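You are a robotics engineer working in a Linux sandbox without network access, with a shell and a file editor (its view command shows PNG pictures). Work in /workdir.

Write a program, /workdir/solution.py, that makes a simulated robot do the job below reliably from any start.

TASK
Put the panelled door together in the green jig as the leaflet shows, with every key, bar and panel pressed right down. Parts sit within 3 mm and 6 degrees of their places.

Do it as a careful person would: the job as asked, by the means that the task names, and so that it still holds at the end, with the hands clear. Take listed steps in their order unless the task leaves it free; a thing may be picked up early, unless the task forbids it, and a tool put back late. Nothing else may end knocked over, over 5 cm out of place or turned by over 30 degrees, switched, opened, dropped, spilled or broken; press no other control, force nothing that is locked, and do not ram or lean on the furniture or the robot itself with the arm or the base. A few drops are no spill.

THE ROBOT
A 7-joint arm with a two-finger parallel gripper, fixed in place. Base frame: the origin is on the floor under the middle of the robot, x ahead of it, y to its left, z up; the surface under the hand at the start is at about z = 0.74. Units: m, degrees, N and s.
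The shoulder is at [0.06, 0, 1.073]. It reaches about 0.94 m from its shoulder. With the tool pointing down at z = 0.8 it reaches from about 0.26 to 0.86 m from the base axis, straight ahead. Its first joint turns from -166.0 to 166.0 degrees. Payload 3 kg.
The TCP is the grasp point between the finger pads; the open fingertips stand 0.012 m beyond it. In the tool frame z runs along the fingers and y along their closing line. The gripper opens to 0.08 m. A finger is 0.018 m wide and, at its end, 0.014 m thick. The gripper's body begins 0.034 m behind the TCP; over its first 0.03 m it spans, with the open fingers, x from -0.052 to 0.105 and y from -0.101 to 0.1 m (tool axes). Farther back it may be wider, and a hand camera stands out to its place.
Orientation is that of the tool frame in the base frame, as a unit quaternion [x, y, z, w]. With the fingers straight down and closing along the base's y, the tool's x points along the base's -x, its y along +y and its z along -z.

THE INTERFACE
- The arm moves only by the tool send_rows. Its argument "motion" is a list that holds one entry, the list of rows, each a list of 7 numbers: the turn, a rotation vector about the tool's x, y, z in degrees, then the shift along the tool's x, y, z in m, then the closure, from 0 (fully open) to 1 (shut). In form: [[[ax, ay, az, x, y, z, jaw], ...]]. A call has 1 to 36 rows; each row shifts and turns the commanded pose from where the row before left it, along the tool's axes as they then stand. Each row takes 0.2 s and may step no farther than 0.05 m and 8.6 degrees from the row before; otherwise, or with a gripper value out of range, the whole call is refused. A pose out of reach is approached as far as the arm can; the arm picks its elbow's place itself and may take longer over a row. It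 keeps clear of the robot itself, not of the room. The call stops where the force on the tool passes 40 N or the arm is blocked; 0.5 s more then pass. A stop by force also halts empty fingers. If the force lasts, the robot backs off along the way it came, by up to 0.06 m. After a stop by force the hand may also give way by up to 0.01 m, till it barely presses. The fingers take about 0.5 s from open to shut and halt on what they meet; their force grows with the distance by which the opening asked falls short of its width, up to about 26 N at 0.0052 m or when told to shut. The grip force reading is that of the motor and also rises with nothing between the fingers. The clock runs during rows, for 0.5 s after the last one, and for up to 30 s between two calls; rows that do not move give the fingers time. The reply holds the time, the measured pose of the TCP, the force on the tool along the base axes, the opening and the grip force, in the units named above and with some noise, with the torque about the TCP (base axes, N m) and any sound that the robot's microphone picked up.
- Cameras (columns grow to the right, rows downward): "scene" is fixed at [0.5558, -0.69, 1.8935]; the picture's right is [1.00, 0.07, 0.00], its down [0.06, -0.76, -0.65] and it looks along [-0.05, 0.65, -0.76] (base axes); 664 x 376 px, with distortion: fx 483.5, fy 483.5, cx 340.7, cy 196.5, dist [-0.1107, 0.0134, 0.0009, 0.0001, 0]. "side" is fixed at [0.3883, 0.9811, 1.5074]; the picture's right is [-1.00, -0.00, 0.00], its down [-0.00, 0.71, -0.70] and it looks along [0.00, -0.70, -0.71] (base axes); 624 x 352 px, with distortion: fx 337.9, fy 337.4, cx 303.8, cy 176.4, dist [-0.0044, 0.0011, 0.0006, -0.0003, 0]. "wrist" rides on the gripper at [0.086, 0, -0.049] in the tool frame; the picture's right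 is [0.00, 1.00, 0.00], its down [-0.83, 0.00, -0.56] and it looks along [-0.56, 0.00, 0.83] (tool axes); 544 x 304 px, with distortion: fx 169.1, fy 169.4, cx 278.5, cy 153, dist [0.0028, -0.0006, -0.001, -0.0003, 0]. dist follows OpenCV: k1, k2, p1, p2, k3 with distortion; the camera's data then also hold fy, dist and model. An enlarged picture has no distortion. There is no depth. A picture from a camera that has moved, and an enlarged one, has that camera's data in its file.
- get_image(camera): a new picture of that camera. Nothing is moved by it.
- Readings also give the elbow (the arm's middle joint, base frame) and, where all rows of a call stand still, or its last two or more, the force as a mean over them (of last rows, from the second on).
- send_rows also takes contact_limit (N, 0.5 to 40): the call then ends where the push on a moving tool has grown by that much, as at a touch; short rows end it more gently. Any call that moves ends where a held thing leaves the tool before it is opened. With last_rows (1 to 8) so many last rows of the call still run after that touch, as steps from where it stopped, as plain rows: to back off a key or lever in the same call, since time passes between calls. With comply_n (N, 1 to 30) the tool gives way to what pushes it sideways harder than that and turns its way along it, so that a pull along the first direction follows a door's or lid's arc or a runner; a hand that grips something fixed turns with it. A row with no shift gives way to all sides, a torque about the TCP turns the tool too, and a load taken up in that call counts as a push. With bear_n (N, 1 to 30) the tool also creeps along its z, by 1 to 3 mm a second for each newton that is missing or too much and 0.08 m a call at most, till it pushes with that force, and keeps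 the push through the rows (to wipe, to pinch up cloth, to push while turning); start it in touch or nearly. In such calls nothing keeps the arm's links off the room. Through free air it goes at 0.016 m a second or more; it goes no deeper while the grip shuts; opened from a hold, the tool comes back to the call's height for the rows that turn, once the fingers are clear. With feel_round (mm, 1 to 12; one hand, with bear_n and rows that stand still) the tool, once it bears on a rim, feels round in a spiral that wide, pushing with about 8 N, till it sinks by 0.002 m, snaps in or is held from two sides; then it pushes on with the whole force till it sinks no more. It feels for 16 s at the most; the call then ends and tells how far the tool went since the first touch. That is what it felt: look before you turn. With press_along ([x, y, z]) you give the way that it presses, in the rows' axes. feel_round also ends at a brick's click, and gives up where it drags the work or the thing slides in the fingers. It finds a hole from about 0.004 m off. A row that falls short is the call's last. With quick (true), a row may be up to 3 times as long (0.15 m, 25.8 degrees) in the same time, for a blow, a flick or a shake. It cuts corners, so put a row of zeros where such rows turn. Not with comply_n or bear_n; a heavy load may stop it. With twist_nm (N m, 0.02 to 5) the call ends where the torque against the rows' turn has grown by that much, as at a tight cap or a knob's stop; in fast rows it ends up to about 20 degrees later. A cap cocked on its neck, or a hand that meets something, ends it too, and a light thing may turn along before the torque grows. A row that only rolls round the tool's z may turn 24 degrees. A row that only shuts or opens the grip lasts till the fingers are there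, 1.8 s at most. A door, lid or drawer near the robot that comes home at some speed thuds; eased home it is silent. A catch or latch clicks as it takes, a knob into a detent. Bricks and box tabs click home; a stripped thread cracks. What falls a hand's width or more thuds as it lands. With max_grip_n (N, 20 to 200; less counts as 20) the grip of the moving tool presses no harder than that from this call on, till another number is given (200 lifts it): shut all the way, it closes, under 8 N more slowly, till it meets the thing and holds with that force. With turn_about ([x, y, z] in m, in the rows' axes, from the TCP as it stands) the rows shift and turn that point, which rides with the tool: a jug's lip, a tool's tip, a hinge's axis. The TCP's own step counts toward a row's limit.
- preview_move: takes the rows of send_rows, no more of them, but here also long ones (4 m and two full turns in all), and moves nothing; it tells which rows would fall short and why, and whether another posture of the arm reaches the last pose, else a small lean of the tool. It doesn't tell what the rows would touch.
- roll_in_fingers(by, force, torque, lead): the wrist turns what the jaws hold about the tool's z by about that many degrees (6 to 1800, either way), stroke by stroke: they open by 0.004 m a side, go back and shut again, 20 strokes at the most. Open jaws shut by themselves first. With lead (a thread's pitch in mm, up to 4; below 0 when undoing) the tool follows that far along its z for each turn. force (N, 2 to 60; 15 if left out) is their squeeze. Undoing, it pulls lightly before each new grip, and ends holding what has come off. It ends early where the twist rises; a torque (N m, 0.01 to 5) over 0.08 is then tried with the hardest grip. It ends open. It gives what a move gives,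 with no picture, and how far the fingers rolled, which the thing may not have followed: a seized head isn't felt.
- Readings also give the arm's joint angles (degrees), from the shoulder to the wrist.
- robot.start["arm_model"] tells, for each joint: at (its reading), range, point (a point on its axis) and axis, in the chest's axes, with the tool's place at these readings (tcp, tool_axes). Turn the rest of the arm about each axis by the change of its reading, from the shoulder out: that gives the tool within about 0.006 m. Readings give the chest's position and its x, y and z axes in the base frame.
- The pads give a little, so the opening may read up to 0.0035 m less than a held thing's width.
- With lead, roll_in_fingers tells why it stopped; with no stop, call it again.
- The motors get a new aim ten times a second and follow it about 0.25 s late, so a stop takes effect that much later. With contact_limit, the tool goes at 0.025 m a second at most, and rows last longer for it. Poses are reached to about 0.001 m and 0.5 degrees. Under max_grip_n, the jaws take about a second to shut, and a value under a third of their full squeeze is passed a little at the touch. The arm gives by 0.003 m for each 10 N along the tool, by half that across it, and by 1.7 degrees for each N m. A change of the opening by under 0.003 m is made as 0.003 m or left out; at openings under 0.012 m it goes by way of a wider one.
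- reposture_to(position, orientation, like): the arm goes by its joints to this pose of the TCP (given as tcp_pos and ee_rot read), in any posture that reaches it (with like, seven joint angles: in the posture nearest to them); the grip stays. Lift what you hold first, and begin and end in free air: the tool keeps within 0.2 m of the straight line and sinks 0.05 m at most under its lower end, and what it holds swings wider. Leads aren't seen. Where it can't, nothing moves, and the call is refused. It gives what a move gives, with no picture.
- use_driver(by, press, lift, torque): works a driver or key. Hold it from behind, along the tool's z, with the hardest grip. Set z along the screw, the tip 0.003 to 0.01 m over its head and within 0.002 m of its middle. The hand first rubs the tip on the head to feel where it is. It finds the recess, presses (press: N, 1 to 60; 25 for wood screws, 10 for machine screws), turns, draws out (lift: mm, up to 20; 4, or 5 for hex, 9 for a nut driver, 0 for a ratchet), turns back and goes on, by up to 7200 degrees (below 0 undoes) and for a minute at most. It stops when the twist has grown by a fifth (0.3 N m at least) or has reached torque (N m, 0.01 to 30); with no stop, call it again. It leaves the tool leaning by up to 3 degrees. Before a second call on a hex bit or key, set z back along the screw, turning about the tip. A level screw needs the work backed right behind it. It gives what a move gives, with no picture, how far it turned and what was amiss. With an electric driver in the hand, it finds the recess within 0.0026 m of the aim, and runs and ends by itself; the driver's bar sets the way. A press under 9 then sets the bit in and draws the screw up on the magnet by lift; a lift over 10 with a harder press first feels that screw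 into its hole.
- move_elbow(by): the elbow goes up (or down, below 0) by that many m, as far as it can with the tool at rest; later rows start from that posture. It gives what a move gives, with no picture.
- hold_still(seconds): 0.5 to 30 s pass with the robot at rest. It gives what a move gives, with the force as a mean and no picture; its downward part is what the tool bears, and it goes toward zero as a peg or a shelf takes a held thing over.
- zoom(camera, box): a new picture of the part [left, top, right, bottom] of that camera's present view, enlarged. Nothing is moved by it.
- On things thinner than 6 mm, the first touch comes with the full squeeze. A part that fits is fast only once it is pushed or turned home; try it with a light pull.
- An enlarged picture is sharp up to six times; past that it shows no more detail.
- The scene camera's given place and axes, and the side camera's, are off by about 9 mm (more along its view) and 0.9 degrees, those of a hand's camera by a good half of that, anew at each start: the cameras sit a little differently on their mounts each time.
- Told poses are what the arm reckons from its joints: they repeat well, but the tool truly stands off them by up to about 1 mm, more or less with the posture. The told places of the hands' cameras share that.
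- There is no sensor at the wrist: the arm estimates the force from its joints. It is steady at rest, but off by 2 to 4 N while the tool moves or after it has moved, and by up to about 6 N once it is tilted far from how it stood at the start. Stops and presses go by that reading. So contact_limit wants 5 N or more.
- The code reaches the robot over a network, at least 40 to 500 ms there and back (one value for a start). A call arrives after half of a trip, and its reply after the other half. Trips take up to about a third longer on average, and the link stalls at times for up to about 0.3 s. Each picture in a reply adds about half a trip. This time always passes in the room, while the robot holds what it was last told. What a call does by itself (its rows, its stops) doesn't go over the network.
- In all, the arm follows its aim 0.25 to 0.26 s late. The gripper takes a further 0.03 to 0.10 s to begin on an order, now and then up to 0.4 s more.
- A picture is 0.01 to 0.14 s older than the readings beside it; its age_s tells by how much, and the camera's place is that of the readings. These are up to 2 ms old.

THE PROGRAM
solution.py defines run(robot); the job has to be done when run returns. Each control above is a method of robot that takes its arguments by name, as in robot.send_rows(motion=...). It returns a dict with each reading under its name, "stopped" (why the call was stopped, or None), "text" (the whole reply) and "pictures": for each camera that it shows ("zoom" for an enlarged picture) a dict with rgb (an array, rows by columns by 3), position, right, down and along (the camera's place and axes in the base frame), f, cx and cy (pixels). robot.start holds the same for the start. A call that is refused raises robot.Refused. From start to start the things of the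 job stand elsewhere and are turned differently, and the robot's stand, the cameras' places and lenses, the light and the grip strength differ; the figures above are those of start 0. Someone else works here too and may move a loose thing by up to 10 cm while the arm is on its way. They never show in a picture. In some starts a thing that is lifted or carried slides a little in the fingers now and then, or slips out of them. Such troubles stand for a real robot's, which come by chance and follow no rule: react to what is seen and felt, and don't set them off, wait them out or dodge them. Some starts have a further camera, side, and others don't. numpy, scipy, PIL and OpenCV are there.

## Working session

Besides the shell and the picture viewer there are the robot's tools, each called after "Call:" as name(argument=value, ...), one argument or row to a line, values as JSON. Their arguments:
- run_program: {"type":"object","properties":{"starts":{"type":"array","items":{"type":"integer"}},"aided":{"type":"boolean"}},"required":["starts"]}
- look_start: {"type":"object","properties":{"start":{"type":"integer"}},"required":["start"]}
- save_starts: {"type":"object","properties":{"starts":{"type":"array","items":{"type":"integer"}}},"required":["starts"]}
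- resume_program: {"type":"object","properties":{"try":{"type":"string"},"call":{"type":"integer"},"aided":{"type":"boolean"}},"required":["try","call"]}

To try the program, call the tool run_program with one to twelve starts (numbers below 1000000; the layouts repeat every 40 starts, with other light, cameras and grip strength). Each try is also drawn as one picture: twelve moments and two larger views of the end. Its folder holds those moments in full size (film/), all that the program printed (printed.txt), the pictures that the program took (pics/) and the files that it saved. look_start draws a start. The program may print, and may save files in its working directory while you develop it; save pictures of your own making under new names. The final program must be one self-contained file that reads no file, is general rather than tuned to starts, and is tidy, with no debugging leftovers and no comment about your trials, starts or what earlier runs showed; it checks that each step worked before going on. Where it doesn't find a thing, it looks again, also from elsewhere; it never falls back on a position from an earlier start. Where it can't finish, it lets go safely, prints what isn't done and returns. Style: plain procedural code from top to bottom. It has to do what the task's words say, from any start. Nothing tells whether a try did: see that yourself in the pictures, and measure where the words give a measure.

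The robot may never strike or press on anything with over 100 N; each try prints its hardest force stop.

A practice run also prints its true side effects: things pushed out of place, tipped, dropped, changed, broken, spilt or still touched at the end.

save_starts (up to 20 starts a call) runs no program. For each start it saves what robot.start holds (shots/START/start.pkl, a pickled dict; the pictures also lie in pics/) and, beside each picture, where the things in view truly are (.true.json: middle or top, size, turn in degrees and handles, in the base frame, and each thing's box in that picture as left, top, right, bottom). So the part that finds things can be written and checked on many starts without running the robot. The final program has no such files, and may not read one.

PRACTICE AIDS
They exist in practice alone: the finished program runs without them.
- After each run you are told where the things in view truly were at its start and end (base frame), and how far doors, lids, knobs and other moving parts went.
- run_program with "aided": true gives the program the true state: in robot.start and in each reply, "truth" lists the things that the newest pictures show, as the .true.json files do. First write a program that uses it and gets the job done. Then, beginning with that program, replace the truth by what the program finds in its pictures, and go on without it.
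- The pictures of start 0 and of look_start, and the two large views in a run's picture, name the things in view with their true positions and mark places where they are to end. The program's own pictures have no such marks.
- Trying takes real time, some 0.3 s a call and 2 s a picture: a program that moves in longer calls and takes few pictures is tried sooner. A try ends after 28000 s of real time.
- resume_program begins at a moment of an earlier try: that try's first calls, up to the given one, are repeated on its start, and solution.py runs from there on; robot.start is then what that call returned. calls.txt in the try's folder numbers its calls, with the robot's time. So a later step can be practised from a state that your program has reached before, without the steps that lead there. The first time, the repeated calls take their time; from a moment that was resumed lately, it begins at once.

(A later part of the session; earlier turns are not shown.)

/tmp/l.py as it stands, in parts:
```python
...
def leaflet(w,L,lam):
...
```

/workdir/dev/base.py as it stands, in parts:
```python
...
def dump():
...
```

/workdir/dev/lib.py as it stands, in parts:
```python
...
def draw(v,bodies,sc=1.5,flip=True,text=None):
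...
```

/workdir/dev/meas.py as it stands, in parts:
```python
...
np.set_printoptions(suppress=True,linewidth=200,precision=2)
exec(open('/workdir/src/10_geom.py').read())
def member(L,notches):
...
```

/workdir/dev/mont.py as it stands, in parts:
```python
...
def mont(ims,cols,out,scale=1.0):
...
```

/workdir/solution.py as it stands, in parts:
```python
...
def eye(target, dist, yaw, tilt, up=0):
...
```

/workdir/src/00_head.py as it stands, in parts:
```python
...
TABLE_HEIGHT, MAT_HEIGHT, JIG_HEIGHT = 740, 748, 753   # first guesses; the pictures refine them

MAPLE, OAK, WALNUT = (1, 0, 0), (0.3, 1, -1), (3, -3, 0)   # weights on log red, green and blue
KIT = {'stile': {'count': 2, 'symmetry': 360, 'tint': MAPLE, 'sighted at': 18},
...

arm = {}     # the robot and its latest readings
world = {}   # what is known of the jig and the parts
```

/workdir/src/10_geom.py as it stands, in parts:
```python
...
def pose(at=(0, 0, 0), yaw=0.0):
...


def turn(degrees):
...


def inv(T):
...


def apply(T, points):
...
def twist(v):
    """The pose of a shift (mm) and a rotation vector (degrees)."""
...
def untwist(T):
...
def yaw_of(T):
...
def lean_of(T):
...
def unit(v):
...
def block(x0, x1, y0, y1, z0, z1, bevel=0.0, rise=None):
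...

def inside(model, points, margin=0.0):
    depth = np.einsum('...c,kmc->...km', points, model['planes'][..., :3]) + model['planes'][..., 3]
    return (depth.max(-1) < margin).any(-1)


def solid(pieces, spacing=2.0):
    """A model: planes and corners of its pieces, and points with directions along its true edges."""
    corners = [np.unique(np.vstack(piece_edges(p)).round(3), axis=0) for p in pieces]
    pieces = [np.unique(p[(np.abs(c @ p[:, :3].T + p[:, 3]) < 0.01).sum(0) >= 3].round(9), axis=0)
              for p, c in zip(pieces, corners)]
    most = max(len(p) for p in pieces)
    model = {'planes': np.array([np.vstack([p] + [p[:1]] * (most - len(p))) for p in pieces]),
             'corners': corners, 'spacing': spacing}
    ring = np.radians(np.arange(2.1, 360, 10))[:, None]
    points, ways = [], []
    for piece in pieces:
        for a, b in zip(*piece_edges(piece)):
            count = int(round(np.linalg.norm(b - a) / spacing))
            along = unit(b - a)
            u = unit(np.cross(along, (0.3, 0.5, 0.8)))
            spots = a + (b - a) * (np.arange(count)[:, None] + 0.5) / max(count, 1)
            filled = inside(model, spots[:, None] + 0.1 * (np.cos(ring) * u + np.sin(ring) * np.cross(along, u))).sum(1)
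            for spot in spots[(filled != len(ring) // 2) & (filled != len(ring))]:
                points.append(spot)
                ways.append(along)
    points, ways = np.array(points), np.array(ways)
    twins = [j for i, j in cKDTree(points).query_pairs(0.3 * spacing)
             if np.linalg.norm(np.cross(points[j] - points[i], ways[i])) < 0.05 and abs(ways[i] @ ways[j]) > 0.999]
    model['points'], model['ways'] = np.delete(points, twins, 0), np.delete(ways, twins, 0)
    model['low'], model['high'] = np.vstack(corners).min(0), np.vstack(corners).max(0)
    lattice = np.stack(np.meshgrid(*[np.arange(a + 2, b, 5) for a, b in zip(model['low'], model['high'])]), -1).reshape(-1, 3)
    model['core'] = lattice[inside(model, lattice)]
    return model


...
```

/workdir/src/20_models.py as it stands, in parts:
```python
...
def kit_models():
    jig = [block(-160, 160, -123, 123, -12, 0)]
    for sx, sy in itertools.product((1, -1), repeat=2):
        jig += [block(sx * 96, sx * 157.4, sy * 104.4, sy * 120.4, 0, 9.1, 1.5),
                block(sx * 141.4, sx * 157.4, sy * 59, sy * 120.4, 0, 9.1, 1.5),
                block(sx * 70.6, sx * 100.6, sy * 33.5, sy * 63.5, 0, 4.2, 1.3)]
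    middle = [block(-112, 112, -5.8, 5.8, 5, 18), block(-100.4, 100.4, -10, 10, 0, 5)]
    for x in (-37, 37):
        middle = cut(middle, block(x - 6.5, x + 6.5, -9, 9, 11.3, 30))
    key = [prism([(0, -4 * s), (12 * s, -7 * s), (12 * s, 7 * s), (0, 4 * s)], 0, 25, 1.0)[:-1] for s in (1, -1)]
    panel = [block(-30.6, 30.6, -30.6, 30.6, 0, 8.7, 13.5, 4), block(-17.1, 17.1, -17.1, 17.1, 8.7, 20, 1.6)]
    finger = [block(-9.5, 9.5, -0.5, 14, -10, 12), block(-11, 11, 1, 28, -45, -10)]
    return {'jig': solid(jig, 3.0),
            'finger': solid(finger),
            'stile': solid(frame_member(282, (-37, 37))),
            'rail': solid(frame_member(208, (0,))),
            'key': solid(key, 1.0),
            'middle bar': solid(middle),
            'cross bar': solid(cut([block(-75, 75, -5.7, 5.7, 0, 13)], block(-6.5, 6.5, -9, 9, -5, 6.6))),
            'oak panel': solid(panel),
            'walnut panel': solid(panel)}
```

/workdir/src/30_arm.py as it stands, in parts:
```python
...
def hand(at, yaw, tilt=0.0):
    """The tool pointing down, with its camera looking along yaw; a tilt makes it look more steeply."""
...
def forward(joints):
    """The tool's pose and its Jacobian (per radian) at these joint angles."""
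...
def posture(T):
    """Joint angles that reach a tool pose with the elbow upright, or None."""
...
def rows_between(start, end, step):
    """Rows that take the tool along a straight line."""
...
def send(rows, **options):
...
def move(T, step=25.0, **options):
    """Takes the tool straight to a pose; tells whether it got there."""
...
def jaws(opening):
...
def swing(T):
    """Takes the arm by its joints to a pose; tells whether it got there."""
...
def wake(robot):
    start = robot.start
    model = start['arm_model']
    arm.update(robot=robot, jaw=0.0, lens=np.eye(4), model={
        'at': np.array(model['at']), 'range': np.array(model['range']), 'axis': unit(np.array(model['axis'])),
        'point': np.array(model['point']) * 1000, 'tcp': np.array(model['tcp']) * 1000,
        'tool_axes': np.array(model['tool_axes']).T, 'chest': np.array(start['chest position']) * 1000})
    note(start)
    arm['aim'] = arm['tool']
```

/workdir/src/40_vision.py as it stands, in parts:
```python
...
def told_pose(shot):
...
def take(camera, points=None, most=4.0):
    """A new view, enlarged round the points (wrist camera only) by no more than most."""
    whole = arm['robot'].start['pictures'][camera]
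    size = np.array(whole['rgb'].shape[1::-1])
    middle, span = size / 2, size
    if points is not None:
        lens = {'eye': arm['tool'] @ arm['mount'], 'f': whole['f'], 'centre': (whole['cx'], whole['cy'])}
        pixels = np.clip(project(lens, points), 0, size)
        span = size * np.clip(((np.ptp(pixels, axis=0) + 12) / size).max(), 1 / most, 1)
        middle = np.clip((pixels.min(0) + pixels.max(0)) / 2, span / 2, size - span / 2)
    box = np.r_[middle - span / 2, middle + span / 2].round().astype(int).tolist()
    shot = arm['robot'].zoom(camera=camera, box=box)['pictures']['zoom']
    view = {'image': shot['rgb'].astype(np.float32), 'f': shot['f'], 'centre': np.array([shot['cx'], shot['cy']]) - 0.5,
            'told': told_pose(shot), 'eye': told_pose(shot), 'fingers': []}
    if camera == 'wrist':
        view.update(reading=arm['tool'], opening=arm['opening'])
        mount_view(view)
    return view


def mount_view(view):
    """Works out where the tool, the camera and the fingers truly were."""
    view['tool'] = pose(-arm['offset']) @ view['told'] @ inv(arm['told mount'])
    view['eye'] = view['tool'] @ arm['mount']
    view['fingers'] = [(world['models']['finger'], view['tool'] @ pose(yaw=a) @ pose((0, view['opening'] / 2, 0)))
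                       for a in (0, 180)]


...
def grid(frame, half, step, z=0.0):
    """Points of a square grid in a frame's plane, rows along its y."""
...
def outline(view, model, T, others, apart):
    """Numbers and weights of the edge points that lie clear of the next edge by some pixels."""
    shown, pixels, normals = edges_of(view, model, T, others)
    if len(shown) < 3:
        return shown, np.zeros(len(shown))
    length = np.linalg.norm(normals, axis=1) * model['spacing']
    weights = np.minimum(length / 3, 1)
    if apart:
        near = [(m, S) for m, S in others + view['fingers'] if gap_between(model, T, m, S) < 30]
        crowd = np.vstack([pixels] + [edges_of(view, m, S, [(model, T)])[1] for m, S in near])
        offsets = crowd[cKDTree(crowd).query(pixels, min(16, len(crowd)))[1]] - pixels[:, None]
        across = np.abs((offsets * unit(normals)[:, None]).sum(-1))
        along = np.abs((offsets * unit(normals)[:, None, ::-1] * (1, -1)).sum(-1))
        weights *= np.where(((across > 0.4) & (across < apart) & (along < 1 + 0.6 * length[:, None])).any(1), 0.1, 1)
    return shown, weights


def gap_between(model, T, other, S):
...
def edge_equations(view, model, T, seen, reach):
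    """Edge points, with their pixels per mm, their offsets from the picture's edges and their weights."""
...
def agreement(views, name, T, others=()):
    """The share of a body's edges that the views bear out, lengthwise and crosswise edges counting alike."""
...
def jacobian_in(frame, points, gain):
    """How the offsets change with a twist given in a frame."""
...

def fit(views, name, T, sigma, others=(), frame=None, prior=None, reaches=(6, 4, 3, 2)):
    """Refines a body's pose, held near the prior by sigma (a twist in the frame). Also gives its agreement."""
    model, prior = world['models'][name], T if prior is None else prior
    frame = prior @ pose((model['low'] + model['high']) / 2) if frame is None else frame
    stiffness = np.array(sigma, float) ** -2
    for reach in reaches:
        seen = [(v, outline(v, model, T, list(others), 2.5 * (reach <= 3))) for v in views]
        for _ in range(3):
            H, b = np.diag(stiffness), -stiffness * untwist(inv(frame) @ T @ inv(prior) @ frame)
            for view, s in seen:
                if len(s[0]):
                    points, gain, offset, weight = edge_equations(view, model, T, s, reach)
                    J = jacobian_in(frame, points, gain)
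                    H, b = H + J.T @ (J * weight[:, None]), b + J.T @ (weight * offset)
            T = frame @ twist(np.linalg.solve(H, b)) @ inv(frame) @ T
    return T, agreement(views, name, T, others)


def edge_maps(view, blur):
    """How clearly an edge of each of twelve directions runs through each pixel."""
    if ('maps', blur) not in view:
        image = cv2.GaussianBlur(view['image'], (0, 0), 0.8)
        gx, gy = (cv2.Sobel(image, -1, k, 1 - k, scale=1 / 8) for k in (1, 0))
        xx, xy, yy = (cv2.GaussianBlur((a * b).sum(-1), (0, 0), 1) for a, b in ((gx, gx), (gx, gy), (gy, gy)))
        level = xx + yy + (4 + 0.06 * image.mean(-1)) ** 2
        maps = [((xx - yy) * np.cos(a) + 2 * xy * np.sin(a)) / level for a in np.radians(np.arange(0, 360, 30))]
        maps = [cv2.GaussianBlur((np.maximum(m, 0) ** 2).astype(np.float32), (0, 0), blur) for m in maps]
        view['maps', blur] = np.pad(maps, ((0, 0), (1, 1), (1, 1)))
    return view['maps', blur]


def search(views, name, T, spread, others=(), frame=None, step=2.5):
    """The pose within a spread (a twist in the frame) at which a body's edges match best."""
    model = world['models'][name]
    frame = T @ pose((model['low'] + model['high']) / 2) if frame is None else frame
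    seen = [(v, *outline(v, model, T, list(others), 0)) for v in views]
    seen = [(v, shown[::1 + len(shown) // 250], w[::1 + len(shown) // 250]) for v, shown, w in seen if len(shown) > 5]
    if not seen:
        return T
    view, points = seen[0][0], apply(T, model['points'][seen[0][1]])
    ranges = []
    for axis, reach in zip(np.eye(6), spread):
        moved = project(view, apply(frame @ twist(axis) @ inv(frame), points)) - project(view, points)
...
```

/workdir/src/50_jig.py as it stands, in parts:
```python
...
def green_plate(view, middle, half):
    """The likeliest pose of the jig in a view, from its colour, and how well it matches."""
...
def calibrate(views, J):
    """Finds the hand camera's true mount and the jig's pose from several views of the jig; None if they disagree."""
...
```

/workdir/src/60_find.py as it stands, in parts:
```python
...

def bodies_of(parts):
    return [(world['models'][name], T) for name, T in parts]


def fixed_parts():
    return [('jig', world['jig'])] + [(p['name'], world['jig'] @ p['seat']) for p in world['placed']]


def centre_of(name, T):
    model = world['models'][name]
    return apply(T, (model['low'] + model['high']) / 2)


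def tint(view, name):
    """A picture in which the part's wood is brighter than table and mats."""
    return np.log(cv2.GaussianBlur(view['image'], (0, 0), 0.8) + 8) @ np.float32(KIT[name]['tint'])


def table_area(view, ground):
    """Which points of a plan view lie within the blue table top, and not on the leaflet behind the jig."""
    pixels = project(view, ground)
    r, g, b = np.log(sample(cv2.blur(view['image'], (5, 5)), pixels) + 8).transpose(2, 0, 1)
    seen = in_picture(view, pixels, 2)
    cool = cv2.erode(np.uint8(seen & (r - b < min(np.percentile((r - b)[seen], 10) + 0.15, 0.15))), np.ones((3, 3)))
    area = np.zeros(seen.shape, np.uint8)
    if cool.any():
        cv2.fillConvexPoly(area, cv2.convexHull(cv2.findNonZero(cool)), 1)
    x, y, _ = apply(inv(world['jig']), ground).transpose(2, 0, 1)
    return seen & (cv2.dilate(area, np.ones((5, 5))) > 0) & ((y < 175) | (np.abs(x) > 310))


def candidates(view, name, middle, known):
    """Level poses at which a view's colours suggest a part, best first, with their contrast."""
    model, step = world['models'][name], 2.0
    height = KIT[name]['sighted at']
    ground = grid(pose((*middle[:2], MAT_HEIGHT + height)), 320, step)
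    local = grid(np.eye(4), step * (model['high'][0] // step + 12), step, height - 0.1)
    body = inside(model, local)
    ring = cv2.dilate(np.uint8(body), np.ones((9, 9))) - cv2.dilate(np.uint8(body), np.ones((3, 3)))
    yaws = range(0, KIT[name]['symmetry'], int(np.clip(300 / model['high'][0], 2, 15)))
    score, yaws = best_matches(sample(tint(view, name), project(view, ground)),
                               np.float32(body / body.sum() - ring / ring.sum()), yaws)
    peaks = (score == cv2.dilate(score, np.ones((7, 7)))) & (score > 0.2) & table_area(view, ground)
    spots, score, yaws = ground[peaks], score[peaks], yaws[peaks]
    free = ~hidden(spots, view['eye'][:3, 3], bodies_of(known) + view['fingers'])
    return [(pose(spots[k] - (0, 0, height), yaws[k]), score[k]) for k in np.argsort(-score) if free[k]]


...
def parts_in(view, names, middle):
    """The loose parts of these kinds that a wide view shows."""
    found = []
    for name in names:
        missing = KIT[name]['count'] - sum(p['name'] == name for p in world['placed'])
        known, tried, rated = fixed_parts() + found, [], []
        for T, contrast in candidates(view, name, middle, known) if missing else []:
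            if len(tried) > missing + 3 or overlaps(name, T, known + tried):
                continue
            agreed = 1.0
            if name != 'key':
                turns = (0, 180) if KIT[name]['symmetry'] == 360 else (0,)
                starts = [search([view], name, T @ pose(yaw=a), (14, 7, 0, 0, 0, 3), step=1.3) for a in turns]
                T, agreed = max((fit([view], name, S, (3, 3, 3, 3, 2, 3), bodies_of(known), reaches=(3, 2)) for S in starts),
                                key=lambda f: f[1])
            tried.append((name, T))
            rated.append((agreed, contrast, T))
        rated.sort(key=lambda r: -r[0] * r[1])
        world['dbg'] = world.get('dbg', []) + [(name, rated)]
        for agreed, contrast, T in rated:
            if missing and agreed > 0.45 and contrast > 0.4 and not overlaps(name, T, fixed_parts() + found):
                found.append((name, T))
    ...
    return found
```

```bash
cd /workdir; python - <<'E'
p='/workdir/src/00_head.py'; s=open(p).read()
a=s.index('MAPLE, OAK'); b=s.index('arm = {} ')
s=s[:a]+'''CLEAR_HEIGHT = 792                                       # over everything that lies on the table

# symmetry: the turn after which a part looks the same; tint: weights on log red, green and blue that bring out
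# its wood; face: the height of its widest face; grips: x, y and heading of the hand on it; tips: how high over
# its underside the fingertips go; width: between the fingers; entry: how far it sinks into its seat.
MAPLE, OAK, WALNUT = (1, 0, 0), (0.3, 1, -1), (3, -3, 0)
KIT = {
    'stile': dict(count=2, symmetry=360, tint=MAPLE, face=18, tips=7, width=36, entry=9.5,
                  grips=[(x, -2, 0) for x in (0, 14, -14)]),
    'rail': dict(count=2, symmetry=360, tint=MAPLE, face=18, tips=7, width=36, entry=18,
                 grips=[(x, -2, 0) for x in (15, -15)]),
    'key': dict(count=4, symmetry=180, tint=WALNUT, face=14, tips=14.5, width=24, entry=13, grips=[(0, 0, 90)]),
    'middle bar': dict(count=1, symmetry=180, tint=MAPLE, face=17, tips=7, width=11.6, entry=13,
                       grips=[(x, 0, 0) for x in (0, 15, -15)]),
    'cross bar': dict(count=2, symmetry=180, tint=MAPLE, face=12, tips=2.5, width=11.4, entry=13,
                      grips=[(x, 0, 0) for x in (19, -19)]),
    'oak panel': dict(count=2, symmetry=90, tint=OAK, face=4, tips=11, width=34.2, entry=13,
                      grips=[(0, 0, 0), (0, 0, 90)]),
    'walnut panel': dict(count=4, symmetry=90, tint=WALNUT, face=4, tips=11, width=34.2, entry=13,
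                         grips=[(0, 0, 0), (0, 0, 90)])}

# The leaflet's steps: each part with its place and heading in the jig.
STEPS = ([('stile', (0, 84, 0), 180), ('stile', (0, -84, 0), 0), ('rail', (121, 0, 0), 90), ('rail', (-121, 0, 0), -90)]
         + [('key', (122 * x, 85 * y, 5), -45 * x * y) for y in (1, -1) for x in (1, -1)]
         + [('middle bar', (0, 0, 0), 0), ('cross bar', (-37, 0, 5), 90), ('cross bar', (37, 0, 5), 90)]
         + [('oak panel', (0, y, 5), 0) for y in (37, -37)]
         + [('walnut panel', (x, y, 5), 0) for x in (-74, 74) for y in (37, -37)])

'''+s[b:]
open(p,'w').write(s)
p='/workdir/src/60_find.py'; s=open(p).read()
s=s.replace("['sighted at']","['face']")
s=s.replace("""    x, y, _ = apply(inv(world['jig']), ground).transpose(2, 0, 1)
    return seen & (cv2.dilate(area, np.ones((5, 5))) > 0) & ((y < 175) | (np.abs(x) > 310))""","""    return seen & (cv2.dilate(area, np.ones((5, 5))) > 0)""").replace("blue table top, and not on the leaflet behind the jig.","blue table top.")
s=s.replace("return [('jig', world['jig'])] +","return [('jig', world['jig']), ('leaflet', world['leaflet'])] +")
s=s.replace("        world['dbg'] = world.get('dbg', []) + [(name, rated)]\n","        dbg('rated', name, [(round(a, 2), round(c, 2)) for a, c, _ in rated])  #dev\n")
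open(p,'w').write(s)
p='/workdir/src/20_models.py'; s=open(p).read()
s=s.replace("""            'finger': solid(finger),""","""            'leaflet': solid([block(-211, 211, 0, 300, -4.1, 0)], 6.0),
            'finger': solid(finger),
            'hand': solid([block(-52, 105, -101, 101, -64, -34), block(-60, 105, -101, 101, -200, -64)], 15.0),""")
open(p,'w').write(s)
p='/workdir/src/10_geom.py'; s=open(p).read()
s=s.replace("np.arange(a + 2, b, 5) for","np.arange(a + 2, b, max(5, spacing)) for")
s=s.replace('''def inside(model, points, margin=0.0):
    depth = np.einsum('...c,kmc->...km', points, model['planes'][..., :3]) + model['planes'][..., 3]
    return (depth.max(-1) < margin).any(-1)
''','''def distance(model, points):
    """About how far points lie outside a model; below zero within it."""
    planes = model['planes']
    heights = points.reshape(-1, 3) @ planes[..., :3].reshape(-1, 3).T + planes[..., 3].ravel()
    return heights.reshape(*points.shape[:-1], *planes.shape[:2]).max(-1).min(-1)


def inside(model, points, margin=0.0):
    return distance(model, points) < margin
''')
open(p,'w').write(s)

p='/workdir/src/40_vision.py'; s=open(p).read()
s=s.replace("""        mount_view(view)
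    return view
""","""        mount_view(view)
    dbg_view(view)  #dev
    return view
""")
s=s.replace("""    view['fingers'] = [(world['models']['finger'], view['tool'] @ pose(yaw=a) @ pose((0, view['opening'] / 2, 0)))
                       for a in (0, 180)]
""","""    view['fingers'] = fingers_at(view['tool'], view['opening'])


def fingers_at(tool, opening):
    return [(world['models']['finger'], tool @ pose(yaw=a) @ pose((0, opening / 2, 0))) for a in (0, 180)]


def bodies_of(parts):
    return [(world['models'][name], T) for name, T in parts]


def centre_of(name, T):
    model = world['models'][name]
    return apply(T, (model['low'] + model['high']) / 2)
""")
s=s.replace("""        near = [(m, S) for m, S in others + view['fingers'] if gap_between(model, T, m, S) < 30]
""","""        near = [(m, S) for m, S in others + view['fingers'] if gap_between(model, T, m, S) < 30]
        for m, S in near:
            weights *= ~inside(m, apply(inv(S) @ T, model['points'][shown]), 1.2)
""")
a=s.index('def fit('); b=s.index('def edge_maps')
s=s[:a]+'''def correction(views, parts, frame, sigma, others=(), start=np.eye(4), reaches=(6, 4, 3, 2)):
    """The small motion, held back by sigma (a twist in the frame), that lays parts on the edges in the views."""
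    stiffness, C = np.array(sigma, float) ** -2, start
    for reach in reaches:
        moved = [(model, C @ T) for model, T in bodies_of(parts)]
        seen = [(view, k, outline(view, *moved[k], moved[:k] + moved[k + 1:] + list(others), 2.5 * (reach <= 3)))
                for view in views for k in range(len(parts))]
        for _ in range(3):
            H, b = np.diag(stiffness), -stiffness * untwist(inv(frame) @ C @ frame)
            for view, k, edges in seen:
                if len(edges[0]):
                    points, gain, offset, weight = edge_equations(view, moved[k][0], C @ parts[k][1], edges, reach)
                    J = jacobian_in(frame, points, gain)
                    H, b = H + J.T @ (J * weight[:, None]), b + J.T @ (weight * offset)
            C = frame @ twist(np.linalg.solve(H, b)) @ inv(frame) @ C
    return C


def fit(views, name, T, sigma, others=(), frame=None, prior=None, reaches=(6, 4, 3, 2)):
    """A body's pose refined from T, held near the prior, and how well the views agree with it."""
    prior = T if prior is None else prior
    frame = pose(centre_of(name, prior) - prior[:3, 3]) @ prior if frame is None else frame
    T = correction(views, [(name, prior)], frame, sigma, others, T @ inv(prior), reaches) @ prior
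    return T, agreement(views, name, T, others)


'''+s[b:]
s=s.replace("frame = T @ pose((model['low'] + model['high']) / 2) if frame is None else frame","frame = pose(centre_of(name, T) - T[:3, 3]) @ T if frame is None else frame")
open(p,'w').write(s)
p='/workdir/src/60_find.py'; s=open(p).read()
a=s.index('def bodies_of'); b=s.index('def fixed_parts'); s=s[:a]+s[b:]
a=s.index('def centre_of'); b=s.index('def tint'); s=s[:a]+s[b:]
open(p,'w').write(s)

p='/workdir/src/30_arm.py'; s=open(p).read()
s=s.replace("""    arm.update(robot=robot, jaw=0.0, lens=np.eye(4), model={""","""    arm.update(robot=robot, jaw=0.0, load=None, offset=np.zeros(3), model={""")
s=s.replace("""    arm['aim'] = arm['tool']
""","""    arm['aim'] = arm['tool']
    arm['mount'] = arm['told mount'] = inv(arm['tool']) @ told_pose(start['pictures']['wrist'])
""") if s.rstrip().endswith("arm['aim'] = arm['tool']") else s
open(p,'w').write(s)
E
tail -8 src/30_arm.py
cat > src/45_travel.py <<'E'


# ---------------------------------------------------------------- moving about

def swept_points(tool, opening=None, load=None):
    """Points on the hand, its fingers and what it holds."""
    bodies = [(world['models']['hand'], tool)] + fingers_at(tool, arm['opening'] if opening is None else opening)
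    if load:
        bodies.append((world['models'][load[0]], tool @ load[1]))
    return np.vstack([apply(T, np.vstack([model['points'][::3]] + model['corners'])) for model, T in bodies])


def off_leaflet(points, margin):
    x, y, z = apply(inv(world['leaflet']), points).T
    return not ((np.abs(x) < 211 + margin) & (y < 300 + margin) & (z < margin)).any()


def raised(T, extra=0.0):
    """The pose lifted till the hand and its load are over everything on the table."""
    lowest = swept_points(T, load=arm['load'])[:, 2].min()
    return pose((0, 0, max(0.0, CLEAR_HEIGHT + extra - lowest))) @ T


def free_way(stops):
    """Whether the arm can go by its joints from each pose to the next, clear of the parts and the leaflet."""
    postures = [posture(T) for T in stops]
    if any(joints is None for joints in postures[1:]):
        return False
    postures[0] = arm['joints'] if postures[0] is None else postures[0]
    for a, b in zip(postures, postures[1:]):
        for share in np.linspace(0, 1, 3 + int(np.abs(b - a).max() / 5))[1:]:
            points = swept_points(forward(a + share * (b - a))[0], load=arm['load'])
            if points[:, 2].min() < CLEAR_HEIGHT - 5 or not off_leaflet(points, 6):
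                return False
    return True


def travel(T):
    """Takes the tool up, across and down to a pose; tells whether it got there."""
    for extra, detour in itertools.product((0, 25, 70), (False, True)):
        start, end = raised(arm['aim'], extra), raised(T, extra)
        front = end.copy()
        front[:2, 3] = apply(world['jig'], (0, -50, 0))[:2]
        stops = [start, front, end] if detour else [start, end]
        if free_way(stops):
            if start[2, 3] > arm['aim'][2, 3] + 1:
                move(start, 15)
            return all(swing(stop) for stop in stops[1:]) and (end[2, 3] < T[2, 3] + 0.5 or move(T, 10))
    return False


def bearing_of(point):
    """The heading from the shoulder to a point."""
    return np.degrees(np.arctan2(*(point[:2] - arm['model']['chest'][:2] - arm['model']['point'][0, :2])[::-1]))


def viewpoint(target, away, heading, slant):
    """The tool pose at which the camera has the target in the clear part of its picture, slant off the vertical."""
    tool = hand((0, 0, 0), heading)
    sight = apply(arm['mount'], unit(np.array([0, -0.2, 1])) * away) - arm['mount'][:3, 3]
    tool = hand((0, 0, 0), heading, np.degrees(np.arctan2(-sight[0], sight[2])) - slant)
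    return pose(target - apply(tool, arm['mount'][:3, 3] + sight)) @ tool


def view_of(target, points, stands, most=4.0):
    """A view from the first of the stands (distance, heading, slant) that the arm can take, or None."""
    for stand in stands:
        T = viewpoint(np.array(target), *stand)
        if np.allclose(raised(T), T) and posture(T) is not None and travel(T):
            return take('wrist', points, most)
    return None
E
cat >> src/50_jig.py <<'E'


def box_of(name, T, margin=0.0):
    """The corners of a box round a body."""
    model = world['models'][name]
    return apply(T, list(itertools.product(*zip(model['low'] - margin, model['high'] + margin))))


def set_jig(J):
    """Takes a pose for the jig, and keeps the room behind it free till the leaflet is found."""
    world.update(jig=J, leaflet=J @ pose((0, 160, TABLE_HEIGHT - JIG_HEIGHT)) @ turn((60, 0, 0)))


def find_jig():
    """Finds the jig and the leaflet, and calibrates the hand camera on the jig; tells whether that worked."""
    cameras = [camera for camera in ('scene', 'side') if camera in arm['robot'].start['pictures']]
    for attempt in range(4):
        J, match = green_plate(take(cameras[attempt % len(cameras)]), (400, 0), 800)
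        if match < 0.45:
            swing(hand((350, 300 * (-1) ** attempt, 1100), 0))
            continue
        set_jig(J)
        heading = yaw_of(J) + 90
        wide = view_of(J[:3, 3], None, itertools.product((390, 430, 350), (heading, bearing_of(J[:3, 3])), (8, 0, 18)))
        J, match = green_plate(wide, J[:2, 3], 300) if wide else (J, 0)
        if match < 0.45:
            continue
        set_jig(J)
        views = [view_of(J[:3, 3], box_of('jig', J, 15), itertools.product(aways, (heading + turned + 7 * attempt,), slants))
                 for turned, aways, slants in ((0, (270, 300, 330), (3, 13)), (0, (270, 300, 330), (32, 24, 16)),
                                               (90, (270, 300, 330), (24, 14, 4)), (-70, (270, 300, 330), (24, 14, 4)),
                                               (170, (270, 300, 330), (9, 18, 0)))]
        views = [view for view in views if view]
        J = calibrate(views, J) if len(views) > 3 else None
        if J is not None:
            set_jig(J)
            mount_view(wide)
            foot = J @ pose((0, 205, TABLE_HEIGHT - JIG_HEIGHT))
            T = search([wide], 'leaflet', foot @ turn((60, 0, 0)), (110, 60, 0, 0, 0, 14), frame=foot, step=3)
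            T, agreed = fit([wide] + views, 'leaflet', T, (9, 9, 1, 1, 0.2, 3), frame=foot, reaches=(8, 6, 4, 3))
            dbg('leaflet', (inv(J) @ T)[:3, 3], agreed, 'J', J[:3, 3], 'X', untwist(inv(arm['told mount']) @ arm['mount']))  #dev
            if agreed > 0.2:
                world['leaflet'] = T
            return True
    return False
E
cat >> src/60_find.py <<'E'


def survey(name):
    """Looks over the table, from one place after another, till a part of this kind shows."""
    left = name in ('stile', 'rail', 'key')
    side, kinds = (-1, list(KIT)[:3]) if left else (1, list(KIT)[3:])
    spots = [(360 * side, -10), (450 * side, 70), (280 * side, -110), (0, 0), (-360 * side, -10)]
    for x, y in spots:
        middle = apply(world['jig'], (x, y, 0))
        heading = bearing_of(middle)
        view = view_of(middle, grid(pose(middle, yaw_of(world['jig'])), 210, 420).reshape(-1, 3),
                       itertools.product((430, 390), (heading, heading + 180), (5, 15, 25)))
        if view:
            found = parts_in(view, kinds, middle)
            dbg_draw(view, found)  #dev
            world['loose'] = found + [(n, T) for n, T in world['loose'] if n not in kinds]
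            if any(n == name for n, _ in found):
                return


def examine(name, T, others):
    """The exact pose of a part that lies near T, from close views; None if it isn't there."""
    centre, views = centre_of(name, T), []
    heading, away = bearing_of(centre), 130 + 0.7 * world['models'][name]['high'][0]
    for turned in (-35, 35):
        view = view_of(centre, box_of(name, T, 18), itertools.product((away, away + 40), heading + turned * np.array([1, 0, 3]), (25, 12, 35)))
        views += [view] if view else []
    if not views:
        return None
    level = pose(centre, yaw_of(T))
    starts = [T @ pose(yaw=a) for a in (range(0, 180, 30) if name == 'key' else (0,))]
    fits = [fit(views, name, search(views, name, S, (8, 8, 6, 0, 0, 15 if name == 'key' else 3), others, step=3),
                (3, 3, 3, 5, 5, 5), others) for S in starts]
    T, agreed = max(fits, key=lambda f: f[1])
    dbg('examine', name, T[:3, 3], lean_of(T), agreed)  #dev
    for view in views: dbg_draw(view, [(name, T)])  #dev
    world['views'] = views
    return T if agreed > 0.35 else None
E
cat > src/70_handle.py <<'E'


# ---------------------------------------------------------------- picking up

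def lowered(T, by):
    return pose((0, 0, -by)) @ T


def room_round(tool, opening, parts):
    """How near the hand and its fingers come to any of the parts."""
    hand_bodies = [(world['models']['hand'], tool)] + fingers_at(tool, opening)
    points = [apply(T, np.vstack([model['points'], model['core']])) for model, T in bodies_of(parts)]
    points = np.vstack(points + [np.zeros((1, 3))])
    points = points[np.linalg.norm(points - tool[:3, 3], axis=1) < 200]
    return min(distance(model, apply(inv(T), points)).min(initial=99) for model, T in hand_bodies)


def can_stand(tool, opening, parts):
    return (posture(tool) is not None and off_leaflet(swept_points(tool, opening), 8)
            and room_round(tool, opening, parts) > 0.3)


def plan_grip(name, T, seat, others):
    """A grip (the tool in the part's frame) that serves both where the part lies and in its seat, with that seat."""
    kit, plans = KIT[name], []
    for (x, y, heading), flip in itertools.product(kit['grips'], (0, 180)):
        grip = hand((x, y, kit['tips'] + 12), heading + flip)
        if can_stand(T @ grip, kit['width'] + 10, others):
            for yaw in range(0, 360, kit['symmetry']):
                put = world['jig'] @ seat @ pose(yaw=yaw) @ grip
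                if can_stand(lowered(put, -3), kit['width'] + 5, fixed_parts()[2:]):
                    rolls = posture(T @ grip)[6] + 30, posture(lowered(put, -3))[6] + 30
                    plans.append((np.abs(rolls).max() + 0.3 * np.ptp(rolls) + 9 * abs(x) + x, grip, seat @ pose(yaw=yaw)))
    return min(plans, key=lambda plan: plan[0])[1:] if plans else (None, None)


def steer(T):
    """Moves to a pose, making up for how far the tool stands off its aim now."""
    aim = T @ inv(arm['tool']) @ arm['aim']
    aim[2, 3] = T[2, 3] + arm['aim'][2, 3] - arm['tool'][2, 3]
    move(aim, 4)
    dbg('steer', untwist(inv(T) @ arm['tool']))  #dev


def feel_down(by, limit, step):
    """Lowers the tool till it has gone so far or meets with so much force; tells whether it met it."""
    T = lowered(arm['aim'], by)
    send(rows_between(arm['aim'], T, step), contact_limit=limit)
    arm['aim'] = arm['tool'] if arm['stopped'] else T
    dbg('feel', by, arm['tool'][2, 3] - T[2, 3], arm['force'], arm['stopped'])  #dev
    return bool(arm['stopped'])


def pick_up(name, T, grip, others):
    """Takes a part by the grip after a last look; tells whether it is in the hand."""
    kit, height = KIT[name], world['models'][name]['high'][2]
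    rise = height - kit['tips'] + 8
    jaws(kit['width'] + 30)
    if not travel(lowered(T @ grip, -rise)):
        return False
    view = take('wrist', box_of(name, T, 8))
    T, _ = fit(world['views'] + [view], name, T, (1, 1, 1, 2, 2, 2), others)
    agreed = agreement([view], name, T, others)
    dbg('last look', T[:3, 3], lean_of(T), agreed); dbg_draw(view, [(name, T)])  #dev
    if agreed < 0.2:
        return False
    if lean_of(T) < 3:
        T = pose(T[:3, 3], yaw_of(T))
    arm['jaw'] = 1 - (kit['width'] + 10) / 80
    steer(lowered(T @ grip, 4 - rise))
    feel_down(rise - 4, 8, 3)
    jaws(0)
    dbg('grip', arm['opening'], untwist(inv(T @ grip) @ arm['tool']), arm['force'])  #dev
    if abs(arm['opening'] - kit['width'] + 1) > 3.5:
        jaws(kit['width'] + 10)
        return False
    held = inv(arm['tool']) @ T
    arm['load'] = (name, held)
    return True


# ---------------------------------------------------------------- putting in

def roomiest(name, seat):
    """The pose near a seat that leaves a part the most room to its neighbours as they really sit."""
    points = world['models'][name]['points']
    points = points[(points[:, 2] < KIT[name]['entry'])] + (0, 0, 1)
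    points = points[min(distance(m, apply(inv(S) @ seat, points)) for m, S in []) ] if 0 else points
    return seat


def line_up(name, seat):
    """Looks at the held part and the door under it; gives the tool pose that would seat the part, or None."""
    held, target = arm['load'][1], world['jig'] @ seat
    view = take('wrist', np.vstack([box_of(name, arm['tool'] @ held, 5), box_of(name, target, 15)]))
    T, fixed = view['tool'] @ held, fixed_parts()
    found = search([view], name, T, (2, 1, 2, 0, 0, 0), frame=view['tool'])
    T, agreed = fit([view], name, found, (1, 0.5, 0.5, 0.5, 0.7, 0.7), frame=view['tool'], prior=T)
    C = correction([view], fixed[:1] + fixed[2:], target, (0.3, 0.3, 0.2, 0.03, 0.03, 0.06), bodies_of([(name, T)]), reaches=(4, 3, 2))
    dbg('line up', agreed, 'slip', untwist(inv(view['tool']) @ T @ inv(held)), 'door', untwist(inv(target) @ C @ target), 'read', untwist(inv(arm['tool']) @ view['tool']))  #dev
    dbg_draw(view, [(name, T)] + [(n, C @ S) for n, S in fixed])  #dev
    arm['load'] = (name, inv(view['tool']) @ T)
    return C @ target @ inv(arm['load'][1]) if agreed > 0.2 else None


def put_in(name, seat):
    """Lowers the held part into its seat and lets go; tells whether it went in."""
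    kit = KIT[name]
    goal = world['jig'] @ seat @ inv(arm['load'][1])
    if not travel(lowered(goal, -kit['entry'] - 7)):
        return False
    for attempt in range(3):
        goal = line_up(name, seat)
        if goal is None:
            return False
        outward = pose(apply(world['jig'] @ seat, (0, -1.3, 0)) - apply(world['jig'] @ seat, (0, 0, 0))) if name == 'rail' else np.eye(4)
        for above in (4.5, 3, 1.5):
            steer(lowered(outward @ goal, -kit['entry'] - above))
        if name == 'rail' and not feel_down(8, 6, 1.5):
            steer(lowered(goal, goal[2, 3] - arm['tool'][2, 3]))
        spare = 3.5 if 'panel' in name else -2
        feel_down(arm['tool'][2, 3] - goal[2, 3] - spare, 8, 1.5)
        left = arm['tool'][2, 3] - goal[2, 3]
        dbg('left', left, untwist(inv(goal) @ arm['tool']))  #dev
        if left < kit['entry'] - 3:
            break
        move(lowered(goal, -kit['entry'] - 7), 4)
    jaws(kit['width'] + 6)
    arm['load'] = None
    return True


def press(name, seat):
    """Presses a part down with the shut fingers; tells how far it still stands over its place."""
    top = world['jig'] @ seat @ pose((0, 0, world['models'][name]['high'][2] + 12))
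    above = arm['aim'].copy()
    above[2, 3] = max(top[2, 3], arm['tool'][2, 3] + world['models'][name]['high'][2] - KIT[name]['tips']) + 4
    move(above, 8)
    above[:2, 3] = top[:2, 3]
    arm['jaw'] = 1.0
    move(above, 8)
    jaws(0)
    feel_down(above[2, 3] - top[2, 3] + 10, 24, 1.2)
    proud = arm['tool'][2, 3] - top[2, 3]
    dbg('press', proud, arm['force'], arm['text'][-300:] if name == 'stile' else '')  #dev
    move(above, 8)
    return proud


def check_door():
    """Looks at the door and notes how its parts sit."""
    J = world['jig']
    view = view_of(J[:3, 3], box_of('jig', J, 5), itertools.product((240, 270), (yaw_of(J) + 90,), (8, 18)))
    fixed = fixed_parts()
    J = correction([view], fixed[:1], J, (0.3, 0.3, 0.2, 0.03, 0.03, 0.06), bodies_of(fixed[2:]), reaches=(3, 2)) @ J
    for part in world['placed']:
        others = bodies_of([('jig', J)] + [(p['name'], J @ p['seat']) for p in world['placed'] if p is not part])
        T, agreed = fit([view], part['name'], J @ part['seat'], (0.5, 0.5, 0.5, 0.1, 0.1, 0.5), others, reaches=(3, 2))
        if part is world['placed'][-1]: dbg('sits', part['name'], untwist(inv(J @ part['seat']) @ T), agreed)  #dev
    dbg_draw(view, fixed)  #dev
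E
cat > src/90_run.py <<'E'


# ---------------------------------------------------------------- the job

def fit_part(name, seat):
    for attempt in range(3):
        if not any(n == name for n, _ in world['loose']):
            survey(name)
        mine = [p for p in world['loose'] if p[0] == name]
        if not mine:
            continue
        part = min(mine, key=lambda p: np.linalg.norm(p[1][:2, 3]))
        world['loose'] = [p for p in world['loose'] if p is not part]
        others = fixed_parts() + world['loose']
        T = examine(name, part[1], bodies_of(others))
        if T is None:
            continue
        grip, turned = plan_grip(name, T, seat, others[2:])
        if grip is None or not pick_up(name, T, grip, bodies_of(others)):
            continue
        if put_in(name, turned):
            press(name, turned)
            world['placed'].append({'name': name, 'seat': turned})
            check_door()
            return True
        return False
    return False


def run(robot):
    wake(robot)
    world.update(models=kit_models(), placed=[], loose=[])
    if not find_jig():
        print('Not done: the jig was not found.')
        return
    for name, at, yaw in STEPS:
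        dbg('=====', name, at)  #dev
        if not fit_part(name, pose(at, yaw)):
            print('Not done:', name)
            break
    move(raised(arm['aim'], 60))
E
cat > dev/tail_dbg.py <<'E'


import pickle, time, traceback
np.set_printoptions(suppress=True, linewidth=200, precision=2)
DBG = {'views': [], 'draws': [], 'log': [], 'file': None, 't0': time.time()}
def dbg(*a):
    line = ' '.join('%.2f' % x if isinstance(x, float) else str(x) for x in a)
    DBG['file'].write('%d|v%d ' % (len(DBG['log']), len(DBG['views']) - 1) + line + '\n'); DBG['file'].flush()
def dbg_view(v):
    v['n'] = len(DBG['views']); DBG['views'].append(v)
def dbg_draw(v, parts):
    DBG['draws'].append((v['n'], [(n, T.copy()) for n, T in parts]))
class Rec:
    def __init__(s, r): s.r = r; s.start = r.start; s.Refused = r.Refused
    def __getattr__(s, k):
        def f(**a):
            try: o = getattr(s.r, k)(**a)
            except s.r.Refused as e:
                DBG['log'].append((k, a, str(e))); dbg('REFUSED', k, str(e)[:200]); raise
            DBG['log'].append((k, a, o))
            if o.get('stopped') and 'contact_limit' not in a: dbg('STOP', k, o['stopped'])
            for w in ('thud', 'sound', 'heard', 'left the'):
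                if w in o.get('text', ''): dbg('TEXT', [l for l in o['text'].split('\n') if w in l]); break
            return o
        return f
main = run
def run(robot):
    DBG['file'] = open('dbg.txt', 'w')
    try: main(Rec(robot))
    except Exception: dbg(traceback.format_exc()); print(traceback.format_exc()[-600:])
    V = [{k: (x.astype(np.uint8) if k == 'image' else x) for k, x in v.items() if isinstance(k, str) and k != 'fingers'} for v in DBG['views']]
    pickle.dump(dict(views=V, draws=DBG['draws'], log=DBG['log'], start=robot.start, world={k: x for k, x in world.items() if k not in ('models', 'views')},
                     arm={k: x for k, x in arm.items() if k != 'robot'}), open('dbg.pkl', 'wb'))
    print('real', int(time.time() - DBG['t0']), 's; calls', len(DBG['log']), 'views', len(V), 'placed', len(world.get('placed', [])))
E
cat > build.sh <<'E'
#!/bin/bash
cd /workdir
if [ "$1" = final ]; then cat src/*.py | grep -v '#dev$' > solution.py; else cat src/*.py $1 dev/tail_dbg.py > solution.py; fi
python -c "import ast;ast.parse(open('solution.py').read())"; wc -l solution.py
E
chmod +x build.sh; ./build.sh
cat >> dev/lib.py <<'E'
def dbg(*a): pass
dbg_view=dbg_draw=dbg
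def load(run):
    D=pickle.load(open(glob.glob(f'/workdir/runs/{run}*/dbg.pkl')[0],'rb')); world.update(D['world']); arm.update(D['arm'])
    for v in D['views']:
        v['image']=v['image'].astype(np.float32); v['fingers']=fingers_at(v['tool'],v['opening']) if 'tool' in v else []
    return D
E
cat > dev/show.py <<'E'
exec(open('/workdir/dev/lib.py').read())
D=load(sys.argv[1]); ims=[]; sc=float(sys.argv[4]) if len(sys.argv)>4 else 1
for k in eval(sys.argv[2]):
    v=D['views'][abs(k)]; d=[p for n,p in D['draws'] if n==k]
    ims.append(draw(v,(d[-1] if d else [])+(v['fingers'] if k>=0 and len(sys.argv)>5 else []),sc,flip='tool' in v,text=str(k)))
mont(ims,int(sys.argv[3]),'/tmp/a.png')
E
```

```text
    arm.update(robot=robot, jaw=0.0, load=None, offset=np.zeros(3), model={
        'at': np.array(model['at']), 'range': np.array(model['range']), 'axis': unit(np.array(model['axis'])),
        'point': np.array(model['point']) * 1000, 'tcp': np.array(model['tcp']) * 1000,
        'tool_axes': np.array(model['tool_axes']).T, 'chest': np.array(start['chest position']) * 1000})
    note(start)
    arm['aim'] = arm['tool']
    arm['mount'] = arm['told mount'] = inv(arm['tool']) @ told_pose(start['pictures']['wrist'])

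1105 solution.py
```

Call:
run_program(
  starts=[32],
)

```text
start 32: the program ran to its end; ended at 401 s after 248 calls; force stops 0; side effects: none; picture: runs/010_start32/film.png
truly, at the start (base frame, m): long mitred stile middle [0.436, 0.342, 0.757], turned 3.0 degrees; short mitred rail middle [0.485, 0.208, 0.757], turned 3.0 degrees; short cross bar middle [0.419, -0.35, 0.754], turned 5.0 degrees; long mitred stile middle [0.439, 0.274, 0.757], turned 3.0 degrees; short mitred rail middle [0.489, 0.14, 0.757], turned 3.0 degrees; short cross bar middle [0.423, -0.39, 0.754], turned 5.0 degrees; long middle bar middle [0.435, -0.305, 0.757], turned 5.0 degrees; walnut panel middle [0.333, -0.507, 0.758], turned -85.0 degrees; walnut panel middle [0.483, -0.493, 0.758], turned -85.0 degrees; oak panel middle [0.408, -0.5, 0.758], turned -85.0 degrees; oak panel middle [0.567, -0.411, 0.758], turned -85.0 degrees; walnut panel middle [0.557, -0.486, 0.758], turned -85.0 degrees; walnut panel middle [0.317, -0.436, 0.758], turned -85.0 degrees; butterfly key middle [0.304, 0.192, 0.76], turned -97.0 degrees; butterfly key middle [0.307, 0.136, 0.76], turned -89.0 degrees; butterfly key middle [0.349, 0.195, 0.76], turned -81.0 degrees
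truly, at the end (base frame, m): long mitred stile middle [0.381, -0.09, 0.763], turned -90.0 degrees; short mitred rail middle [0.465, 0.031, 0.763], turned 180.0 degrees; short cross bar middle [0.419, -0.35, 0.754], turned 5.0 degrees; long mitred stile middle [0.549, -0.09, 0.763], turned 90.0 degrees; short mitred rail middle [0.464, -0.211, 0.763], turned 0.0 degrees; short cross bar middle [0.423, -0.39, 0.754], turned 5.0 degrees; long middle bar middle [0.435, -0.305, 0.757], turned 5.0 degrees; walnut panel middle [0.333, -0.507, 0.758], turned -85.0 degrees; walnut panel middle [0.483, -0.493, 0.758], turned -85.0 degrees; oak panel middle [0.408, -0.5, 0.758], turned -85.0 degrees; oak panel middle [0.567, -0.411, 0.758], turned -85.0 degrees; walnut panel middle [0.557, -0.486, 0.758], turned -85.0 degrees; walnut panel middle [0.317, -0.436, 0.758], turned -85.0 degrees; butterfly key middle [0.304, 0.192, 0.76], turned -97.0 degrees; butterfly key middle [0.307, 0.136, 0.76], turned -89.0 degrees; butterfly key middle [0.551, 0.032, 0.771], turned -44.0 degrees
Not done: key
real 258 s; calls 248 views 56 placed 6
```

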